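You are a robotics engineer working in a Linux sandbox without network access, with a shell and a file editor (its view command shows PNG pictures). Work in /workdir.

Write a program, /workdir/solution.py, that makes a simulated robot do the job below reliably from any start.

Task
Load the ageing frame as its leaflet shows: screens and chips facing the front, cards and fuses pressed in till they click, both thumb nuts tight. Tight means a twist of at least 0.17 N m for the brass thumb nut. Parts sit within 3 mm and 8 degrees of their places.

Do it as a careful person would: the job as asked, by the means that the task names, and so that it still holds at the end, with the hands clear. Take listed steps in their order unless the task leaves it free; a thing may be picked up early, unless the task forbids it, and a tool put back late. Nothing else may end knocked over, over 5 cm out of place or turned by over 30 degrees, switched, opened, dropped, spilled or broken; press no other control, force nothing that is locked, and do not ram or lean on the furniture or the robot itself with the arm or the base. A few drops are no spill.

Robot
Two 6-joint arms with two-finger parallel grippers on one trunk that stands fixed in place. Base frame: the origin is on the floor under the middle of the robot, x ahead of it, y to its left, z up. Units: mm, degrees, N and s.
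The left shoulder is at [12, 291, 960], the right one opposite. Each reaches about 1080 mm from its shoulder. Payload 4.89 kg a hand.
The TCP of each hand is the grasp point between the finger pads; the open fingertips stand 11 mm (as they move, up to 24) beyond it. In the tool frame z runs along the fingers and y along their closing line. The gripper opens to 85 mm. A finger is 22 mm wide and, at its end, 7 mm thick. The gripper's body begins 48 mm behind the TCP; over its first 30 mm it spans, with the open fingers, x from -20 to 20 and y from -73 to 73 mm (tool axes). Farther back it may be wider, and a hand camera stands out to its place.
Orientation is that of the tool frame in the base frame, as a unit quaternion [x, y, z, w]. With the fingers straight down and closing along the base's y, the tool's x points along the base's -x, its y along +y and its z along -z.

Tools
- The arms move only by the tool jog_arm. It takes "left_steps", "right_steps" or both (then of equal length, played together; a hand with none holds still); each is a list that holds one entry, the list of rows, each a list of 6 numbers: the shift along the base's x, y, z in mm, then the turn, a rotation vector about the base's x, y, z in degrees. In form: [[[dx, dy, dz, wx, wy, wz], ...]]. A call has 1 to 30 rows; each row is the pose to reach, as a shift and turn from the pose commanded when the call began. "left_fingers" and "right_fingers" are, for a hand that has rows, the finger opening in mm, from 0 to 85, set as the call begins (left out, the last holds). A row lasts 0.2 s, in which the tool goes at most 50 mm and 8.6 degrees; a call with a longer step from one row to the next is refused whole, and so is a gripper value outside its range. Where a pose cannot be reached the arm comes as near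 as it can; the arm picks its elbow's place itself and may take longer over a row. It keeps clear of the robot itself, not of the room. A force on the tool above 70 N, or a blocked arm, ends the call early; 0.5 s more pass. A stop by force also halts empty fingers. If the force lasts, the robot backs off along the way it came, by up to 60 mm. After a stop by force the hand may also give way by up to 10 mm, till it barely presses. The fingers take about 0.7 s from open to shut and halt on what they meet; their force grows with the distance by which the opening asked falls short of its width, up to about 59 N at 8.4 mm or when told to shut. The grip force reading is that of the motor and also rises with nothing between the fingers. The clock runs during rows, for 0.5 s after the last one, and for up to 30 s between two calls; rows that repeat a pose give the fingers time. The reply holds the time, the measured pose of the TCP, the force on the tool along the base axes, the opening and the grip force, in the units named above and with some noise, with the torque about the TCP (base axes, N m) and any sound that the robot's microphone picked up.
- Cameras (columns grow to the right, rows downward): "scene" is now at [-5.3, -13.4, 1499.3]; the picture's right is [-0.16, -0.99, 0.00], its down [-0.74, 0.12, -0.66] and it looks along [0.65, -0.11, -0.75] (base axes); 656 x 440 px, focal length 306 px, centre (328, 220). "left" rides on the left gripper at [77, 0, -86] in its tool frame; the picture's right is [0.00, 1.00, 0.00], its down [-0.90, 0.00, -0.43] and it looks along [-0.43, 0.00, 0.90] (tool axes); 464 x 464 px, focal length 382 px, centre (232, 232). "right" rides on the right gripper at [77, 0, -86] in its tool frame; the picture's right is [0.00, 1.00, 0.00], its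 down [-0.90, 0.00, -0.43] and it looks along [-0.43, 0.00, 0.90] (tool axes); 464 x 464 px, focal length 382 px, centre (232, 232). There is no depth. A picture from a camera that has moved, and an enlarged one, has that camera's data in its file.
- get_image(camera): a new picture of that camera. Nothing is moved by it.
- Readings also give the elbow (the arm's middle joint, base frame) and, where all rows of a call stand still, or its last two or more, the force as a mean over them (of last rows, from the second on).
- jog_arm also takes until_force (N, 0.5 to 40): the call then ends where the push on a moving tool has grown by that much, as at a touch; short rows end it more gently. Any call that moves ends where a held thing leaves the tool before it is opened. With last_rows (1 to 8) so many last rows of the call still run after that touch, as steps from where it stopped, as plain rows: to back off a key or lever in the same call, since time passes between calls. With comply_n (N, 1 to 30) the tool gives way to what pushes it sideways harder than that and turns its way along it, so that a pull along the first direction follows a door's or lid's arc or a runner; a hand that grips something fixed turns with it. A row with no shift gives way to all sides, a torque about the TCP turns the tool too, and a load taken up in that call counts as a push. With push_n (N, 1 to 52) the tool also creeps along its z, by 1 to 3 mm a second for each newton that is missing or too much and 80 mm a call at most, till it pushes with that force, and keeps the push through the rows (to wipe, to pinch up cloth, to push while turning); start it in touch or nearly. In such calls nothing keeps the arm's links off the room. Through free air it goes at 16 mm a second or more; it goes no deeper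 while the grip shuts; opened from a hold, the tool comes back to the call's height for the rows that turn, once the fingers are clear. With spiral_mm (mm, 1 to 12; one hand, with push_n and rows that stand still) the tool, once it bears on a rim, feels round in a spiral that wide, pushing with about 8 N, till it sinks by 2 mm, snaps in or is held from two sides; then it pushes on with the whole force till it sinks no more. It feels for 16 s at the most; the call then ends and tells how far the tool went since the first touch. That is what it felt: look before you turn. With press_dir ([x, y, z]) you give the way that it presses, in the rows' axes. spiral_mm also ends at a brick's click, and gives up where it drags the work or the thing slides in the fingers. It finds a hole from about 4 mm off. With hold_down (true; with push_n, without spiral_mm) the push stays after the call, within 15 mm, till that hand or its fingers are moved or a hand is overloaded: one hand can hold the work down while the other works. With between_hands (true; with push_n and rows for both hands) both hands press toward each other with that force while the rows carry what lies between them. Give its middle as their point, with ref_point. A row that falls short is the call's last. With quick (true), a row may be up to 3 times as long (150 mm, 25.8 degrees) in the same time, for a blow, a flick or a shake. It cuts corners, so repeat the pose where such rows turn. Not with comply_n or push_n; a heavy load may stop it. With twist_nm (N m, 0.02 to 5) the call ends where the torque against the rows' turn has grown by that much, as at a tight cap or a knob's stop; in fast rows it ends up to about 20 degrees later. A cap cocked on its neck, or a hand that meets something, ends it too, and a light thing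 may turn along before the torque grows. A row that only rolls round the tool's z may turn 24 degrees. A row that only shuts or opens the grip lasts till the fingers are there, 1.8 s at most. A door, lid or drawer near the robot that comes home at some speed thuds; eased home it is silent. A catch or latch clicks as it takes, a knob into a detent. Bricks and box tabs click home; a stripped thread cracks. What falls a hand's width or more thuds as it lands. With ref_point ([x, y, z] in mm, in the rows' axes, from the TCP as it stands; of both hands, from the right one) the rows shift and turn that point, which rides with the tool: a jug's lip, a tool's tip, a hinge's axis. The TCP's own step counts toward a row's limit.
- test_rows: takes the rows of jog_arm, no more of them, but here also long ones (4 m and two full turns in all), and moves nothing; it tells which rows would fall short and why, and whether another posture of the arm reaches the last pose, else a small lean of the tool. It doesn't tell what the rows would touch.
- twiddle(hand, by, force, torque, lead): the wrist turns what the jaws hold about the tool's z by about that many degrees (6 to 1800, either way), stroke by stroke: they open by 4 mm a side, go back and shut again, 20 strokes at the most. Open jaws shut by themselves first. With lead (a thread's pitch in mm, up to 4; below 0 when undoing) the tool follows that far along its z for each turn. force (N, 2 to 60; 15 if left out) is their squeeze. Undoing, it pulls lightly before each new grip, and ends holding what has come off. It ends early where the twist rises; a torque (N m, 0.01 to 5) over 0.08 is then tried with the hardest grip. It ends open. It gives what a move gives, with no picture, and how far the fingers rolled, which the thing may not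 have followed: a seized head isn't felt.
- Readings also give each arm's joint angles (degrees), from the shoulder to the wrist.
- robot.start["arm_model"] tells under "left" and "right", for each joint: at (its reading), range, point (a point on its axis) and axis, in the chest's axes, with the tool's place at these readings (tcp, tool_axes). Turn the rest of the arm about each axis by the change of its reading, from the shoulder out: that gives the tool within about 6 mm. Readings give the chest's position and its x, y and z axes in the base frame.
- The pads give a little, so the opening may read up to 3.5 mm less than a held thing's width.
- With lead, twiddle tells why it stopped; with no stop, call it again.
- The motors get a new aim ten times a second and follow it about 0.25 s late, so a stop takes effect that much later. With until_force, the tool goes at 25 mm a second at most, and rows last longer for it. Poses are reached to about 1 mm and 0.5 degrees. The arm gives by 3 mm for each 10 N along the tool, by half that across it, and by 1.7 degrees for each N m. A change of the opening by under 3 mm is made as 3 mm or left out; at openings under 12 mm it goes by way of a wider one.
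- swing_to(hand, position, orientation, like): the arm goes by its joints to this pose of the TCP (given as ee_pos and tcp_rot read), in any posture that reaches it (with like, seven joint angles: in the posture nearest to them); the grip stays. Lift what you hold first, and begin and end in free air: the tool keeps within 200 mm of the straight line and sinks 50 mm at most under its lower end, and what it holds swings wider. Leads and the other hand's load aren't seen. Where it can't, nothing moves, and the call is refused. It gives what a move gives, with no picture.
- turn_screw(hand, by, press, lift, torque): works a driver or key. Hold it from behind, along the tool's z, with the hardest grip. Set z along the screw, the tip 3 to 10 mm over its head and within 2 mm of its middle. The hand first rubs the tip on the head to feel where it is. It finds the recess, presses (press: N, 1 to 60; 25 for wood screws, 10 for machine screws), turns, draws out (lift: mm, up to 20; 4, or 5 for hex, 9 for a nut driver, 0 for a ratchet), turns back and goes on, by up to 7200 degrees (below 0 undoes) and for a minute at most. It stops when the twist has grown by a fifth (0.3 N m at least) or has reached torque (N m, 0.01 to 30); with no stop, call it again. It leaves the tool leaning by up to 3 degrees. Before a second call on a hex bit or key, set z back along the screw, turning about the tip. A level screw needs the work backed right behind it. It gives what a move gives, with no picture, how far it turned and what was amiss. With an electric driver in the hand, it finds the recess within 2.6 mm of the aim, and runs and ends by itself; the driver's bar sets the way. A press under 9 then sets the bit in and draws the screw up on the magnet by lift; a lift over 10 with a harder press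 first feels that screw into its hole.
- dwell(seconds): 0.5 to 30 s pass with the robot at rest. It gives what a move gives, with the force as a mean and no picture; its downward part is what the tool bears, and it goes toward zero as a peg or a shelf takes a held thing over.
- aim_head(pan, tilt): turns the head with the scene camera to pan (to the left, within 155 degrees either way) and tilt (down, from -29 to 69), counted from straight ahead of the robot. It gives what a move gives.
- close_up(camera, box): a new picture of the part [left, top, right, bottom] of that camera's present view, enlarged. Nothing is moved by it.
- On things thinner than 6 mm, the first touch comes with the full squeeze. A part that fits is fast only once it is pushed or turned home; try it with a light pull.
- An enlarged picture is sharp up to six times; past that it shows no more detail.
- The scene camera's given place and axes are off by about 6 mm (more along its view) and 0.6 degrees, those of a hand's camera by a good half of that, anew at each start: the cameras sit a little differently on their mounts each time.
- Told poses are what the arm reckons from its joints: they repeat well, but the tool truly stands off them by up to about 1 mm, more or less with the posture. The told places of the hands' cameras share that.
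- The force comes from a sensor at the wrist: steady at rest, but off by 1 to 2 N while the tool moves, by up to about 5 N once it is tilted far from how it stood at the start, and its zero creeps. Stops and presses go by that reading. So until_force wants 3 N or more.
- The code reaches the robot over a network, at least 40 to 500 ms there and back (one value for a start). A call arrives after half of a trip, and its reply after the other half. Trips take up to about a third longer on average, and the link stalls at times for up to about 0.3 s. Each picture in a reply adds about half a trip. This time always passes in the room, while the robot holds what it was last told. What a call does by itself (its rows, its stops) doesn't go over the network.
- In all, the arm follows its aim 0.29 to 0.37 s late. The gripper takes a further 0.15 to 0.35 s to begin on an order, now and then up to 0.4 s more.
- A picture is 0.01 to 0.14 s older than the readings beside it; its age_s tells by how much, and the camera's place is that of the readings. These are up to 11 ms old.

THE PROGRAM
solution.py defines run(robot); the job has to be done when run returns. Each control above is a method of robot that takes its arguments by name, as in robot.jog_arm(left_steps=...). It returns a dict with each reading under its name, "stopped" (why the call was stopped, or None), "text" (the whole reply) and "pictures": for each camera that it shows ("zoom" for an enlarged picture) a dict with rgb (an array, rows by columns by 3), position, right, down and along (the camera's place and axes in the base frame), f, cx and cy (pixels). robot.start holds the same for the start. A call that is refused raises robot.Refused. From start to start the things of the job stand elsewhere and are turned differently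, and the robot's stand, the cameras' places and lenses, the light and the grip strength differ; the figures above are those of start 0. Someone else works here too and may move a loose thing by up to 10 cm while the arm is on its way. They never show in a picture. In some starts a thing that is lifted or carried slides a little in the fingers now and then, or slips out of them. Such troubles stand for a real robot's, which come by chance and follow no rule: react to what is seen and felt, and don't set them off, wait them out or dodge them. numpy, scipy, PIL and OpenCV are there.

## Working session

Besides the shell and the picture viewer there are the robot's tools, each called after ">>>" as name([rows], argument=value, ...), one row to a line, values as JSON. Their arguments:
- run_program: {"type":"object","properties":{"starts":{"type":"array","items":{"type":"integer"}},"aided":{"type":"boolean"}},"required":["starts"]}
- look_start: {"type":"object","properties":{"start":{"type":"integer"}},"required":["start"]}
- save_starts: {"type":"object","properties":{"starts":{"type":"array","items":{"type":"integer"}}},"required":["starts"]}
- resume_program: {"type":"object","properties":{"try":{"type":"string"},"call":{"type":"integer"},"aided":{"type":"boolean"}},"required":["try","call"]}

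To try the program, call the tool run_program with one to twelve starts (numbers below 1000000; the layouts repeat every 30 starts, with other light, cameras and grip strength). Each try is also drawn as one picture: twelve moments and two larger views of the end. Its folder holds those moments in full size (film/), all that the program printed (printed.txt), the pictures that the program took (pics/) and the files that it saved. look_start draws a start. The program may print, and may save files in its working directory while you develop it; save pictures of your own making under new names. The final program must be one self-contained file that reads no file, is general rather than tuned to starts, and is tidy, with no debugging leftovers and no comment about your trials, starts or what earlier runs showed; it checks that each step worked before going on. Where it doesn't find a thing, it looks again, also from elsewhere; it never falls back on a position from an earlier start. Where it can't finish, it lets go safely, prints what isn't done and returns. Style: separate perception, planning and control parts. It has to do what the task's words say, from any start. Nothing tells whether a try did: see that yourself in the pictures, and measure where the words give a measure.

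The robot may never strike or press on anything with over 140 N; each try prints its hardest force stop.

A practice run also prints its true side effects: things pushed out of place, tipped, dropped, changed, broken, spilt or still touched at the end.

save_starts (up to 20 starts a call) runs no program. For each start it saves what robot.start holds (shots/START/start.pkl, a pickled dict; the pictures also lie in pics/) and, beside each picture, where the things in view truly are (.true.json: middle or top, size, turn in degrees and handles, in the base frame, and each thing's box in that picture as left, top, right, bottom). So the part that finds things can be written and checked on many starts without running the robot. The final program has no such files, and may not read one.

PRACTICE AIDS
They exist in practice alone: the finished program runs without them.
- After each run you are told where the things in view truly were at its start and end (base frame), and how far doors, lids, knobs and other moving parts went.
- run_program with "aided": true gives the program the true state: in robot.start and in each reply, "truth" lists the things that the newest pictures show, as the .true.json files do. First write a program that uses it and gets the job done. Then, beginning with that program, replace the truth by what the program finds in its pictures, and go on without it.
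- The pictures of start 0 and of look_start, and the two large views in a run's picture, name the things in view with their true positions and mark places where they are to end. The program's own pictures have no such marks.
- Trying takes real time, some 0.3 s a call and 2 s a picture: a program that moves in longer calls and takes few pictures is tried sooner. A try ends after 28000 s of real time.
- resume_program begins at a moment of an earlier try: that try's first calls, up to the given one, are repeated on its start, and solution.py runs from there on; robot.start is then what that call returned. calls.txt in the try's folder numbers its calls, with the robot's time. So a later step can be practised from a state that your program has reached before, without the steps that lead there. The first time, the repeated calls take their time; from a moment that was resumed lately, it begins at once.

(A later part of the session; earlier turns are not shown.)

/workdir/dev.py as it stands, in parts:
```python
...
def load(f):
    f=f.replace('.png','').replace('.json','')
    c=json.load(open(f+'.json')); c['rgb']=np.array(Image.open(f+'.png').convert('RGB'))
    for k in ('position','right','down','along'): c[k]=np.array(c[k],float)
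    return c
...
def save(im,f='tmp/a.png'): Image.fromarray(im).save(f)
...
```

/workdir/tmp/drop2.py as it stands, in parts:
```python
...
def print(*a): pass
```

>>> run_program(starts=[1201,1232,1264,1295,1326,1358,1389,1422,1453,1485,1521,1557])

```text
start 1201: the program ran to its end; ended at 1639 s after 614 calls; force stops 0; side effects: none; picture: runs/064_start1201/film.png
truly, at the start (base frame, mm): brown module cradle middle [606.0, 68.0, 766.0], turned -33.0 degrees; burn-in display middle [458.0, -85.0, 774.0], turned -45.0 degrees; brown module cradle middle [706.0, 232.0, 766.0], turned 130.0 degrees; burn-in display middle [482.0, -61.0, 774.0], turned -45.0 degrees; brown module cradle middle [649.0, 107.0, 766.0], turned -47.0 degrees; burn-in display middle [506.0, -37.0, 774.0], turned -45.0 degrees; brown module cradle middle [714.0, 103.0, 766.0], turned -47.0 degrees; burn-in display middle [530.0, -13.0, 774.0], turned -45.0 degrees; red clamp bar middle [811.0, -60.0, 744.0], turned -46.0 degrees; purple blade fuse middle [763.0, -390.0, 755.0], turned -45.0 degrees; green driver card middle [883.0, -288.0, 766.0], turned -45.0 degrees; purple blade fuse middle [815.0, -365.0, 745.0], turned -118.0 degrees; green driver card middle [907.0, -264.0, 766.0], turned -45.0 degrees; purple blade fuse middle [811.0, -342.0, 755.0], turned -45.0 degrees; green driver card middle [955.0, -216.0, 766.0], turned -45.0 degrees; purple blade fuse middle [835.0, -317.0, 755.0], turned -45.0 degrees
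truly, at the end (base frame, mm): brown module cradle middle [753.0, -213.0, 794.0], turned -45.0 degrees; burn-in display middle [753.0, -214.0, 804.0], turned -45.0 degrees; brown module cradle middle [719.0, -247.0, 794.0], turned -45.0 degrees; burn-in display middle [657.0, -117.0, 804.0], turned -45.0 degrees; brown module cradle middle [657.0, -116.0, 794.0], turned -45.0 degrees; burn-in display middle [719.0, -247.0, 804.0], turned -45.0 degrees; brown module cradle middle [622.0, -151.0, 794.0], turned -45.0 degrees; burn-in display middle [623.0, -151.0, 804.0], turned -45.0 degrees; red clamp bar middle [765.0, -105.0, 817.0], turned -45.0 degrees; purple blade fuse middle [714.0, -111.0, 779.0], turned -45.0 degrees; green driver card middle [742.0, -83.0, 790.0], turned -45.0 degrees; purple blade fuse middle [807.0, -205.0, 779.0], turned 135.0 degrees; green driver card middle [773.0, -114.0, 790.0], turned -45.0 degrees; purple blade fuse middle [745.0, -142.0, 779.0], turned -45.0 degrees; green driver card middle [804.0, -145.0, 790.0], turned -45.0 degrees; purple blade fuse middle [776.0, -173.0, 779.0], turned -45.0 degrees
fuse 4: the fingers didn't get hold of it
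fuse 4: it slipped out of the fingers
The frame is loaded.

start 1232: the program ran to its end; ended at 1631 s after 570 calls; force stops 0; side effects: none; picture: runs/064_start1232/film.png
truly, at the start (base frame, mm): brown module cradle middle [591.0, 9.0, 766.0], turned -37.0 degrees; burn-in display middle [493.0, -120.0, 774.0], turned -45.0 degrees; brown module cradle middle [635.0, 43.0, 766.0], turned -45.0 degrees; burn-in display middle [518.0, -96.0, 774.0], turned -45.0 degrees; brown module cradle middle [713.0, 80.0, 766.0], turned 141.0 degrees; burn-in display middle [542.0, -72.0, 774.0], turned -45.0 degrees; brown module cradle middle [747.0, 198.0, 766.0], turned 179.0 degrees; burn-in display middle [566.0, -48.0, 774.0], turned -45.0 degrees; red clamp bar middle [860.0, -97.0, 744.0], turned -41.0 degrees; purple blade fuse middle [803.0, -448.0, 745.0], turned 166.0 degrees; green driver card middle [918.0, -323.0, 766.0], turned -45.0 degrees; purple blade fuse middle [822.0, -401.0, 755.0], turned -45.0 degrees; green driver card middle [942.0, -299.0, 766.0], turned -45.0 degrees; purple blade fuse middle [846.0, -377.0, 755.0], turned -45.0 degrees; green driver card middle [991.0, -251.0, 766.0], turned -45.0 degrees; purple blade fuse middle [870.0, -353.0, 755.0], turned -45.0 degrees
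truly, at the end (base frame, mm): brown module cradle middle [754.0, -282.0, 794.0], turned -45.0 degrees; burn-in display middle [788.0, -249.0, 804.0], turned -45.0 degrees; brown module cradle middle [788.0, -249.0, 794.0], turned -45.0 degrees; burn-in display middle [692.0, -153.0, 804.0], turned -45.0 degrees; brown module cradle middle [692.0, -152.0, 794.0], turned -45.0 degrees; burn-in display middle [754.0, -283.0, 804.0], turned -45.0 degrees; brown module cradle middle [658.0, -186.0, 794.0], turned -45.0 degrees; burn-in display middle [658.0, -186.0, 804.0], turned -45.0 degrees; red clamp bar middle [800.0, -141.0, 817.0], turned -45.0 degrees; purple blade fuse middle [842.0, -240.0, 779.0], turned 135.0 degrees; green driver card middle [808.0, -149.0, 790.0], turned -45.0 degrees; purple blade fuse middle [749.0, -147.0, 779.0], turned -45.0 degrees; green driver card middle [777.0, -118.0, 790.0], turned -45.0 degrees; purple blade fuse middle [780.0, -178.0, 779.0], turned -45.0 degrees; green driver card middle [839.0, -180.0, 790.0], turned -45.0 degrees; purple blade fuse middle [811.0, -209.0, 779.0], turned -45.0 degrees
The frame is loaded.

start 1264: the program ran to its end; ended at 1447 s after 583 calls; force stops 0; side effects: none; picture: runs/064_start1264/film.png
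truly, at the start (base frame, mm): brown module cradle middle [370.0, 8.0, 766.0], turned -133.0 degrees; burn-in display middle [352.0, -120.0, 774.0], turned -45.0 degrees; brown module cradle middle [509.0, 42.0, 766.0], turned -29.0 degrees; burn-in display middle [376.0, -96.0, 774.0], turned -45.0 degrees; brown module cradle middle [632.0, -46.0, 766.0], turned -47.0 degrees; burn-in display middle [400.0, -72.0, 774.0], turned -45.0 degrees; brown module cradle middle [562.0, 156.0, 766.0], turned -2.0 degrees; burn-in display middle [424.0, -48.0, 774.0], turned -45.0 degrees; red clamp bar middle [739.0, -75.0, 744.0], turned -45.0 degrees; purple blade fuse middle [634.0, -437.0, 744.0], turned 125.0 degrees; green driver card middle [777.0, -323.0, 766.0], turned -45.0 degrees; purple blade fuse middle [681.0, -401.0, 755.0], turned -45.0 degrees; green driver card middle [801.0, -299.0, 766.0], turned -45.0 degrees; purple blade fuse middle [705.0, -377.0, 755.0], turned -45.0 degrees; green driver card middle [849.0, -251.0, 766.0], turned -45.0 degrees; purple blade fuse middle [729.0, -353.0, 755.0], turned -45.0 degrees
truly, at the end (base frame, mm): brown module cradle middle [614.0, -282.0, 794.0], turned -45.0 degrees; burn-in display middle [647.0, -248.0, 804.0], turned -45.0 degrees; brown module cradle middle [551.0, -152.0, 794.0], turned -45.0 degrees; burn-in display middle [551.0, -152.0, 804.0], turned -45.0 degrees; brown module cradle middle [517.0, -185.0, 794.0], turned -45.0 degrees; burn-in display middle [614.0, -282.0, 804.0], turned -45.0 degrees; brown module cradle middle [647.0, -248.0, 794.0], turned -45.0 degrees; burn-in display middle [518.0, -186.0, 804.0], turned -45.0 degrees; red clamp bar middle [659.0, -140.0, 817.0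], turned -45.0 degrees; purple blade fuse middle [701.0, -240.0, 779.0], turned 135.0 degrees; green driver card middle [698.0, -180.0, 790.0], turned -45.0 degrees; purple blade fuse middle [608.0, -147.0, 779.0], turned -45.0 degrees; green driver card middle [636.0, -118.0, 790.0], turned -45.0 degrees; purple blade fuse middle [638.0, -177.0, 779.0], turned -45.0 degrees; green driver card middle [729.0, -211.0, 790.0], turned -45.0 degrees; purple blade fuse middle [670.0, -209.0, 779.0], turned -45.0 degrees
display 4: it doesn't sit right
The frame is loaded.

start 1295: the program ran to its end; ended at 1384 s after 531 calls; force stops 0; side effects: none; picture: runs/064_start1295/film.png
truly, at the start (base frame, mm): brown module cradle middle [464.0, -59.0, 766.0], turned -40.0 degrees; burn-in display middle [352.0, -191.0, 774.0], turned -45.0 degrees; brown module cradle middle [512.0, -41.0, 766.0], turned -46.0 degrees; burn-in display middle [376.0, -167.0, 774.0], turned -45.0 degrees; brown module cradle middle [532.0, 20.0, 766.0], turned -39.0 degrees; burn-in display middle [400.0, -143.0, 774.0], turned -45.0 degrees; brown module cradle middle [589.0, 131.0, 766.0], turned -142.0 degrees; burn-in display middle [424.0, -119.0, 774.0], turned -45.0 degrees; red clamp bar middle [752.0, -144.0, 744.0], turned -39.0 degrees; purple blade fuse middle [657.0, -496.0, 755.0], turned -45.0 degrees; green driver card middle [777.0, -394.0, 766.0], turned -45.0 degrees; purple blade fuse middle [681.0, -561.0, 743.0], turned -166.0 degrees; green driver card middle [801.0, -370.0, 766.0], turned -45.0 degrees; purple blade fuse middle [705.0, -448.0, 755.0], turned -45.0 degrees; green driver card middle [849.0, -322.0, 766.0], turned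 -45.0 degrees; purple blade fuse middle [729.0, -424.0, 755.0], turned -45.0 degrees
truly, at the end (base frame, mm): brown module cradle middle [647.0, -319.0, 794.0], turned -45.0 degrees; burn-in display middle [551.0, -223.0, 804.0], turned -45.0 degrees; brown module cradle middle [613.0, -353.0, 794.0], turned -45.0 degrees; burn-in display middle [648.0, -319.0, 804.0], turned -45.0 degrees; brown module cradle middle [551.0, -223.0, 794.0], turned -45.0 degrees; burn-in display middle [614.0, -354.0, 804.0], turned -45.0 degrees; brown module cradle middle [517.0, -257.0, 794.0], turned -45.0 degrees; burn-in display middle [518.0, -257.0, 804.0], turned -45.0 degrees; red clamp bar middle [659.0, -212.0, 817.0], turned -45.0 degrees; purple blade fuse middle [608.0, -217.0, 779.0], turned -45.0 degrees; green driver card middle [636.0, -189.0, 790.0], turned -45.0 degrees; purple blade fuse middle [701.0, -311.0, 779.0], turned 135.0 degrees; green driver card middle [698.0, -251.0, 790.0], turned -45.0 degrees; purple blade fuse middle [639.0, -249.0, 779.0], turned -45.0 degrees; green driver card middle [667.0, -220.0, 790.0], turned -45.0 degrees; purple blade fuse middle [670.0, -280.0, 779.0], turned -45.0 degrees
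The frame is loaded.

start 1326: the program ran to its end; ended at 1556 s after 533 calls; force stops 0; side effects: none; picture: runs/064_start1326/film.png
truly, at the start (base frame, mm): brown module cradle middle [518.0, 24.0, 766.0], turned -45.0 degrees; burn-in display middle [387.0, -85.0, 774.0], turned -45.0 degrees; brown module cradle middle [520.0, 86.0, 766.0], turned -49.0 degrees; burn-in display middle [411.0, -61.0, 774.0], turned -45.0 degrees; brown module cradle middle [570.0, 113.0, 766.0], turned -51.0 degrees; burn-in display middle [435.0, -37.0, 774.0], turned -45.0 degrees; brown module cradle middle [645.0, 258.0, 766.0], turned -146.0 degrees; burn-in display middle [460.0, -13.0, 774.0], turned -45.0 degrees; red clamp bar middle [736.0, -41.0, 744.0], turned -42.0 degrees; purple blade fuse middle [729.0, -428.0, 743.0], turned 77.0 degrees; green driver card middle [812.0, -288.0, 766.0], turned -45.0 degrees; purple blade fuse middle [716.0, -366.0, 755.0], turned -45.0 degrees; green driver card middle [836.0, -264.0, 766.0], turned -45.0 degrees; purple blade fuse middle [740.0, -342.0, 755.0], turned -45.0 degrees; green driver card middle [884.0, -216.0, 766.0], turned -45.0 degrees; purple blade fuse middle [764.0, -318.0, 755.0], turned -45.0 degrees
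truly, at the end (base frame, mm): brown module cradle middle [586.0, -117.0, 794.0], turned -45.0 degrees; burn-in display middle [682.0, -213.0, 804.0], turned -45.0 degrees; brown module cradle middle [682.0, -213.0, 794.0], turned -45.0 degrees; burn-in display middle [588.0, -116.0, 804.0], turned -45.0 degrees; brown module cradle middle [648.0, -246.0, 794.0], turned -45.0 degrees; burn-in display middle [648.0, -248.0, 804.0], turned -45.0 degrees; brown module cradle middle [551.0, -151.0, 794.0], turned -45.0 degrees; burn-in display middle [551.0, -151.0, 804.0], turned -45.0 degrees; red clamp bar middle [694.0, -106.0, 817.0], turned -45.0 degrees; purple blade fuse middle [736.0, -205.0, 779.0], turned 135.0 degrees; green driver card middle [702.0, -114.0, 790.0], turned -45.0 degrees; purple blade fuse middle [643.0, -111.0, 779.0], turned -45.0 degrees; green driver card middle [671.0, -83.0, 790.0], turned -45.0 degrees; purple blade fuse middle [674.0, -143.0, 779.0], turned -45.0 degrees; green driver card middle [733.0, -145.0, 790.0], turned -45.0 degrees; purple blade fuse middle [705.0, -174.0, 779.0], turned -45.0 degrees
The frame is loaded.

start 1358: the program ran to its end; ended at 1872 s after 572 calls; force stops 0; side effects: none; picture: runs/064_start1358/film.png
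truly, at the start (base frame, mm): brown module cradle middle [572.0, 109.0, 766.0], turned -36.0 degrees; burn-in display middle [458.0, -14.0, 774.0], turned -45.0 degrees; brown module cradle middle [592.0, 165.0, 766.0], turned -51.0 degrees; burn-in display middle [482.0, 10.0, 774.0], turned -45.0 degrees; brown module cradle middle [643.0, 199.0, 766.0], turned -50.0 degrees; burn-in display middle [506.0, 34.0, 774.0], turned -45.0 degrees; brown module cradle middle [732.0, 299.0, 766.0], turned 102.0 degrees; burn-in display middle [530.0, 58.0, 774.0], turned -45.0 degrees; red clamp bar middle [810.0, 15.0, 744.0], turned -42.0 degrees; purple blade fuse middle [763.0, -319.0, 755.0], turned -45.0 degrees; green driver card middle [883.0, -217.0, 766.0], turned -45.0 degrees; purple blade fuse middle [851.0, -337.0, 743.0], turned 168.0 degrees; green driver card middle [907.0, -193.0, 766.0], turned -45.0 degrees; purple blade fuse middle [811.0, -271.0, 755.0], turned -45.0 degrees; green driver card middle [955.0, -145.0, 766.0], turned -45.0 degrees; purple blade fuse middle [835.0, -247.0, 755.0], turned -45.0 degrees
truly, at the end (base frame, mm): brown module cradle middle [572.0, 109.0, 766.0], turned -36.0 degrees; burn-in display middle [458.0, -14.0, 774.0], turned -45.0 degrees; brown module cradle middle [592.0, 165.0, 766.0], turned -51.0 degrees; burn-in display middle [482.0, 10.0, 774.0], turned -45.0 degrees; brown module cradle middle [643.0, 199.0, 766.0], turned -50.0 degrees; burn-in display middle [506.0, 34.0, 774.0], turned -45.0 degrees; brown module cradle middle [732.0, 299.0, 766.0], turned 102.0 degrees; burn-in display middle [530.0, 58.0, 774.0], turned -45.0 degrees; red clamp bar middle [765.0, -35.0, 817.0], turned -45.0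 degrees; green driver card middle [742.0, -12.0, 790.0], turned -45.0 degrees; green driver card middle [773.0, -43.0, 790.0], turned -45.0 degrees; purple blade fuse middle [745.0, -72.0, 779.0], turned -45.0 degrees; green driver card middle [804.0, -74.0, 790.0], turned -45.0 degrees; green driver card middle [835.0, -106.0, 790.0], turned -45.0 degrees; blue pattern card middle [702.0, 27.0, 790.0], turned -45.0 degrees; brass thumb nut middle [620.0, -127.0, 747.0], turned -22.0 degrees
thumb nut 1: it slipped out of the fingers
thumb nut 1: the fingers didn't get hold of it
thumb nut 2: the fingers didn't get hold of it
thumb nut 2: the fingers didn't get hold of it
thumb nut 2: the fingers didn't get hold of it
thumb nut 2: the fingers didn't get hold of it
thumb nut 2: the fingers didn't get hold of it
thumb nut 2: the fingers didn't get hold of it
thumb nut 2: the fingers didn't get hold of it
thumb nut 2: the fingers didn't get hold of it
thumb nut 2: the fingers didn't get hold of it
thumb nut 2: the fingers didn't get hold of it
thumb nut 2: the fingers didn't get hold of it
thumb nut 2: the grip doesn't suit
thumb nut 2: the fingers didn't get hold of it
thumb nut 2: the fingers didn't get hold of it
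Stopped: thumb nut 2 couldn't be fitted
Not done: thumb nut 2, cradle 1, cradle 2, cradle 3, cradle 4, display 1, display 2, display 3, display 4

start 1389: the program ran to its end; ended at 1403 s after 507 calls; force stops 0; side effects: none; picture: runs/064_start1389/film.png
truly, at the start (base frame, mm): brown module cradle middle [618.0, -27.0, 766.0], turned -27.0 degrees; burn-in display middle [493.0, -120.0, 774.0], turned -45.0 degrees; brown module cradle middle [644.0, 48.0, 766.0], turned -45.0 degrees; burn-in display middle [518.0, -96.0, 774.0], turned -45.0 degrees; brown module cradle middle [662.0, 90.0, 766.0], turned 135.0 degrees; burn-in display middle [542.0, -72.0, 774.0], turned -45.0 degrees; brown module cradle middle [773.0, 74.0, 766.0], turned -42.0 degrees; burn-in display middle [566.0, -48.0, 774.0], turned -45.0 degrees; red clamp bar middle [837.0, -54.0, 744.0], turned -42.0 degrees; purple blade fuse middle [798.0, -425.0, 755.0], turned -45.0 degrees; green driver card middle [918.0, -323.0, 766.0], turned -45.0 degrees; purple blade fuse middle [822.0, -401.0, 755.0], turned -45.0 degrees; green driver card middle [942.0, -299.0, 766.0], turned -45.0 degrees; purple blade fuse middle [846.0, -377.0, 755.0], turned -45.0 degrees; green driver card middle [991.0, -251.0, 766.0], turned -45.0 degrees; purple blade fuse middle [870.0, -353.0, 755.0], turned -45.0 degrees
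truly, at the end (base frame, mm): brown module cradle middle [788.0, -248.0, 794.0], turned -45.0 degrees; burn-in display middle [789.0, -248.0, 804.0], turned -45.0 degrees; brown module cradle middle [755.0, -282.0, 794.0], turned -45.0 degrees; burn-in display middle [692.0, -152.0, 804.0], turned -45.0 degrees; brown module cradle middle [658.0, -186.0, 794.0], turned -45.0 degrees; burn-in display middle [755.0, -283.0, 804.0], turned -45.0 degrees; brown module cradle middle [692.0, -152.0, 794.0], turned -45.0 degrees; burn-in display middle [658.0, -186.0, 804.0], turned -45.0 degrees; red clamp bar middle [800.0, -140.0, 817.0], turned -45.0 degrees; purple blade fuse middle [749.0, -147.0, 779.0], turned -45.0 degrees; green driver card middle [808.0, -149.0, 790.0], turned -45.0 degrees; purple blade fuse middle [780.0, -178.0, 779.0], turned -45.0 degrees; green driver card middle [777.0, -118.0, 790.0], turned -45.0 degrees; purple blade fuse middle [811.0, -209.0, 779.0], turned -45.0 degrees; green driver card middle [839.0, -180.0, 790.0], turned -45.0 degrees; purple blade fuse middle [842.0, -240.0, 779.0], turned -45.0 degrees
The frame is loaded.

start 1422: the program ran to its end; ended at 1409 s after 567 calls; force stops 0; side effects: none; picture: runs/064_start1422/film.png
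truly, at the start (base frame, mm): brown module cradle middle [532.0, 13.0, 766.0], turned -49.0 degrees; burn-in display middle [423.0, -120.0, 774.0], turned -45.0 degrees; brown module cradle middle [556.0, 52.0, 766.0], turned -49.0 degrees; burn-in display middle [447.0, -96.0, 774.0], turned -45.0 degrees; brown module cradle middle [622.0, 63.0, 766.0], turned -41.0 degrees; burn-in display middle [471.0, -72.0, 774.0], turned -45.0 degrees; brown module cradle middle [693.0, 197.0, 766.0], turned 32.0 degrees; burn-in display middle [495.0, -48.0, 774.0], turned -45.0 degrees; red clamp bar middle [783.0, -86.0, 744.0], turned -53.0 degrees; purple blade fuse middle [728.0, -425.0, 755.0], turned -45.0 degrees; green driver card middle [848.0, -323.0, 766.0], turned -45.0 degrees; purple blade fuse middle [752.0, -401.0, 755.0], turned -45.0 degrees; green driver card middle [872.0, -299.0, 766.0], turned -45.0 degrees; purple blade fuse middle [776.0, -377.0, 755.0], turned -45.0 degrees; green driver card middle [920.0, -251.0, 766.0], turned -45.0 degrees; purple blade fuse middle [800.0, -353.0, 755.0], turned -45.0 degrees
truly, at the end (base frame, mm): brown module cradle middle [684.0, -282.0, 794.0], turned -45.0 degrees; burn-in display middle [718.0, -249.0, 804.0], turned -45.0 degrees; brown module cradle middle [587.0, -186.0, 794.0], turned -45.0 degrees; burn-in display middle [622.0, -152.0, 804.0], turned -45.0 degrees; brown module cradle middle [621.0, -152.0, 794.0], turned -45.0 degrees; burn-in display middle [684.0, -282.0, 804.0], turned -45.0 degrees; brown module cradle middle [717.0, -248.0, 794.0], turned -45.0 degrees; burn-in display middle [588.0, -186.0, 804.0], turned -45.0 degrees; red clamp bar middle [729.0, -141.0, 817.0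], turned -45.0 degrees; purple blade fuse middle [678.0, -147.0, 779.0], turned -45.0 degrees; green driver card middle [737.0, -149.0, 790.0], turned -45.0 degrees; purple blade fuse middle [709.0, -178.0, 779.0], turned -45.0 degrees; green driver card middle [800.0, -212.0, 790.0], turned -45.0 degrees; purple blade fuse middle [740.0, -209.0, 779.0], turned -45.0 degrees; green driver card middle [706.0, -118.0, 790.0], turned -45.0 degrees; purple blade fuse middle [772.0, -240.0, 779.0], turned -45.0 degrees
driver card 3: it slipped out of the fingers
thumb nut 1: the fingers didn't get hold of it
thumb nut 2: it slipped out of the fingers
The frame is loaded.

start 1453: the program ran to its end; ended at 1606 s after 579 calls; force stops 0; side effects: none; picture: runs/064_start1453/film.png
truly, at the start (base frame, mm): brown module cradle middle [547.0, 47.0, 766.0], turned -37.0 degrees; burn-in display middle [458.0, -85.0, 774.0], turned -45.0 degrees; brown module cradle middle [617.0, 111.0, 766.0], turned -76.0 degrees; burn-in display middle [482.0, -61.0, 774.0], turned -45.0 degrees; brown module cradle middle [801.0, 250.0, 766.0], turned -131.0 degrees; burn-in display middle [506.0, -37.0, 774.0], turned -45.0 degrees; brown module cradle middle [704.0, 242.0, 766.0], turned 58.0 degrees; burn-in display middle [530.0, -13.0, 774.0], turned -45.0 degrees; red clamp bar middle [825.0, -72.0, 744.0], turned -50.0 degrees; purple blade fuse middle [767.0, -370.0, 747.0], turned 133.0 degrees; green driver card middle [883.0, -288.0, 766.0], turned -45.0 degrees; purple blade fuse middle [787.0, -366.0, 755.0], turned -45.0 degrees; green driver card middle [907.0, -264.0, 766.0], turned -45.0 degrees; purple blade fuse middle [811.0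, -342.0, 755.0], turned -45.0 degrees; green driver card middle [955.0, -216.0, 766.0], turned -45.0 degrees; purple blade fuse middle [835.0, -318.0, 755.0], turned -45.0 degrees
truly, at the end (base frame, mm): brown module cradle middle [719.0, -247.0, 794.0], turned -45.0 degrees; burn-in display middle [753.0, -213.0, 804.0], turned -45.0 degrees; brown module cradle middle [753.0, -213.0, 794.0], turned -45.0 degrees; burn-in display middle [657.0, -117.0, 804.0], turned -45.0 degrees; brown module cradle middle [622.0, -151.0, 794.0], turned -45.0 degrees; burn-in display middle [719.0, -247.0, 804.0], turned -45.0 degrees; brown module cradle middle [657.0, -116.0, 794.0], turned -45.0 degrees; burn-in display middle [622.0, -151.0, 804.0], turned -45.0 degrees; red clamp bar middle [764.0, -105.0, 817.0], turned -45.0 degrees; purple blade fuse middle [807.0, -205.0, 779.0], turned 135.0 degrees; green driver card middle [773.0, -114.0, 790.0], turned -45.0 degrees; purple blade fuse middle [714.0, -111.0, 779.0], turned -45.0 degrees; green driver card middle [742.0, -83.0, 790.0], turned -45.0 degrees; purple blade fuse middle [745.0, -142.0, 780.0], turned -45.0 degrees; green driver card middle [804.0, -145.0, 790.0], turned -45.0 degrees; purple blade fuse middle [776.0, -174.0, 779.0], turned -45.0 degrees
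thumb nut 2: the fingers didn't get hold of it
The frame is loaded.

start 1485: the program ran to its end; ended at 1447 s after 584 calls; force stops 0; side effects: none; picture: runs/064_start1485/film.png
truly, at the start (base frame, mm): brown module cradle middle [512.0, 31.0, 766.0], turned -44.0 degrees; burn-in display middle [387.0, -85.0, 774.0], turned -45.0 degrees; brown module cradle middle [530.0, 75.0, 766.0], turned -46.0 degrees; burn-in display middle [411.0, -61.0, 774.0], turned -45.0 degrees; brown module cradle middle [559.0, 135.0, 766.0], turned -42.0 degrees; burn-in display middle [435.0, -37.0, 774.0], turned -45.0 degrees; brown module cradle middle [653.0, 257.0, 766.0], turned 77.0 degrees; burn-in display middle [460.0, -13.0, 774.0], turned -45.0 degrees; red clamp bar middle [792.0, -45.0, 744.0], turned -48.0 degrees; purple blade fuse middle [692.0, -390.0, 755.0], turned -45.0 degrees; green driver card middle [812.0, -288.0, 766.0], turned -45.0 degrees; purple blade fuse middle [716.0, -366.0, 755.0], turned -45.0 degrees; green driver card middle [836.0, -264.0, 766.0], turned -45.0 degrees; purple blade fuse middle [732.0, -321.0, 745.0], turned -98.0 degrees; green driver card middle [884.0, -216.0, 766.0], turned -45.0 degrees; purple blade fuse middle [764.0, -318.0, 755.0], turned -45.0 degrees
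truly, at the end (base frame, mm): brown module cradle middle [552.0, -151.0, 794.0], turned -45.0 degrees; burn-in display middle [683.0, -213.0, 804.0], turned -45.0 degrees; brown module cradle middle [648.0, -247.0, 794.0], turned -45.0 degrees; burn-in display middle [587.0, -117.0, 804.0], turned -45.0 degrees; brown module cradle middle [586.0, -116.0, 794.0], turned -45.0 degrees; burn-in display middle [648.0, -247.0, 804.0], turned -45.0 degrees; brown module cradle middle [682.0, -213.0, 794.0], turned -45.0 degrees; burn-in display middle [552.0, -151.0, 804.0], turned -45.0 degrees; red clamp bar middle [694.0, -105.0, 817.0], turned -45.0 degrees; purple blade fuse middle [643.0, -111.0, 779.0], turned -45.0 degrees; green driver card middle [671.0, -83.0, 790.0], turned -45.0 degrees; purple blade fuse middle [674.0, -143.0, 779.0], turned -45.0 degrees; green driver card middle [702.0, -114.0, 790.0], turned -45.0 degrees; purple blade fuse middle [736.0, -205.0, 779.0], turned 135.0 degrees; green driver card middle [733.0, -145.0, 790.0], turned -45.0 degrees; purple blade fuse middle [705.0, -174.0, 779.0], turned -45.0 degrees
fuse 4: the grip doesn't suit
cradle 2: it slipped out of the fingers
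The frame is loaded.

start 1521: the program ran to its end; ended at 1395 s after 565 calls; force stops 0; side effects: none; picture: runs/064_start1521/film.png
truly, at the start (base frame, mm): brown module cradle middle [638.0, 51.0, 766.0], turned -47.0 degrees; burn-in display middle [529.0, -85.0, 774.0], turned -45.0 degrees; brown module cradle middle [679.0, 82.0, 766.0], turned -46.0 degrees; burn-in display middle [553.0, -61.0, 774.0], turned -45.0 degrees; brown module cradle middle [720.0, 107.0, 766.0], turned -42.0 degrees; burn-in display middle [577.0, -37.0, 774.0], turned -45.0 degrees; brown module cradle middle [742.0, 146.0, 766.0], turned -47.0 degrees; burn-in display middle [601.0, -13.0, 774.0], turned -45.0 degrees; red clamp bar middle [896.0, -61.0, 744.0], turned -48.0 degrees; purple blade fuse middle [834.0, -390.0, 755.0], turned -45.0 degrees; green driver card middle [954.0, -288.0, 766.0], turned -45.0 degrees; purple blade fuse middle [858.0, -366.0, 755.0], turned -45.0 degrees; green driver card middle [978.0, -264.0, 766.0], turned -45.0 degrees; purple blade fuse middle [882.0, -342.0, 755.0], turned -45.0 degrees; green driver card middle [1026.0, -216.0, 766.0], turned -45.0 degrees; purple blade fuse middle [906.0, -318.0, 755.0], turned -45.0 degrees
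truly, at the end (base frame, mm): brown module cradle middle [789.0, -247.0, 794.0], turned -45.0 degrees; burn-in display middle [727.0, -117.0, 804.0], turned -45.0 degrees; brown module cradle middle [727.0, -117.0, 794.0], turned -45.0 degrees; burn-in display middle [790.0, -248.0, 804.0], turned -45.0 degrees; brown module cradle middle [823.0, -213.0, 794.0], turned -45.0 degrees; burn-in display middle [693.0, -151.0, 804.0], turned -45.0 degrees; brown module cradle middle [693.0, -151.0, 794.0], turned -45.0 degrees; burn-in display middle [823.0, -213.0, 804.0], turned -45.0 degrees; red clamp bar middle [834.0, -105.0, 817.0], turned -45.0 degrees; purple blade fuse middle [784.0, -111.0, 779.0], turned -45.0 degrees; green driver card middle [812.0, -83.0, 790.0], turned -45.0 degrees; purple blade fuse middle [816.0, -143.0, 779.0], turned -45.0 degrees; green driver card middle [844.0, -114.0, 790.0], turned -45.0 degrees; purple blade fuse middle [847.0, -174.0, 779.0], turned -45.0 degrees; green driver card middle [875.0, -145.0, 790.0], turned -45.0 degrees; purple blade fuse middle [878.0, -205.0, 779.0], turned -45.0 degrees
driver card 3: the grip doesn't suit
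The frame is loaded.

start 1557: the program ran to its end; ended at 1572 s after 598 calls; force stops 0; side effects: none; picture: runs/064_start1557/film.png
truly, at the start (base frame, mm): brown module cradle middle [402.0, -22.0, 766.0], turned -47.0 degrees; burn-in display middle [317.0, -155.0, 774.0], turned -45.0 degrees; brown module cradle middle [464.0, -7.0, 766.0], turned -44.0 degrees; burn-in display middle [341.0, -131.0, 774.0], turned -45.0 degrees; brown module cradle middle [494.0, 35.0, 766.0], turned -51.0 degrees; burn-in display middle [365.0, -107.0, 774.0], turned -45.0 degrees; brown module cradle middle [542.0, 83.0, 766.0], turned -37.0 degrees; burn-in display middle [389.0, -83.0, 774.0], turned -45.0 degrees; red clamp bar middle [664.0, -131.0, 744.0], turned -43.0 degrees; purple blade fuse middle [622.0, -460.0, 755.0], turned -45.0 degrees; green driver card middle [742.0, -359.0, 766.0], turned -45.0 degrees; purple blade fuse middle [572.0, -417.0, 743.0], turned 94.0 degrees; green driver card middle [766.0, -335.0, 766.0], turned -45.0 degrees; purple blade fuse middle [670.0, -412.0, 755.0], turned -45.0 degrees; green driver card middle [814.0, -286.0, 766.0], turned -45.0 degrees; purple blade fuse middle [694.0, -388.0, 755.0], turned -45.0 degrees
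truly, at the end (base frame, mm): brown module cradle middle [481.0, -221.0, 794.0], turned -45.0 degrees; burn-in display middle [613.0, -284.0, 804.0], turned -45.0 degrees; brown module cradle middle [515.0, -187.0, 794.0], turned -45.0 degrees; burn-in display middle [516.0, -188.0, 804.0], turned -45.0 degrees; brown module cradle middle [577.0, -317.0, 794.0], turned -45.0 degrees; burn-in display middle [578.0, -318.0, 804.0], turned -45.0 degrees; brown module cradle middle [611.0, -283.0, 794.0], turned -45.0 degrees; burn-in display middle [481.0, -222.0, 804.0], turned -45.0 degrees; red clamp bar middle [622.0, -175.0, 817.0], turned -45.0 degrees; purple blade fuse middle [572.0, -182.0, 779.0], turned -45.0 degrees; green driver card middle [631.0, -185.0, 790.0], turned -45.0 degrees; purple blade fuse middle [666.0, -275.0, 779.0], turned 135.0 degrees; green driver card middle [600.0, -153.0, 790.0], turned -45.0 degrees; purple blade fuse middle [603.0, -213.0, 779.0], turned -45.0 degrees; green driver card middle [663.0, -216.0, 790.0], turned -45.0 degrees; purple blade fuse middle [635.0, -244.0, 779.0], turned -45.0 degrees
The frame is loaded.
```

```bash
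cd /workdir; python3 - <<'EOF'
import glob,json
from PIL import Image, ImageDraw
fs=sorted(glob.glob('/workdir/runs/064_start1358/pics/*_zoom.json'),key=lambda f:int(f.split('/')[-1].split('_')[0]))
ims=[]
for f in fs:
    n=int(f.split('/')[-1].split('_')[0]); j=json.load(open(f)); p=j['position']
    if n>=330:
        im=Image.open(f[:-5]+'.png').convert('RGB'); im.thumbnail((240,240)); ImageDraw.Draw(im).text((4,4),f"{n}",fill=(255,255,0)); ims.append(im)
print(len(ims)); ims=ims[:48]
S=Image.new('RGB',(240*8,240*((len(ims)+7)//8)))
for i,im in enumerate(ims): S.paste(im,(240*(i%8),240*(i//8)))
S.save('/workdir/tmp/a.png')
EOF
```

```text
75
```

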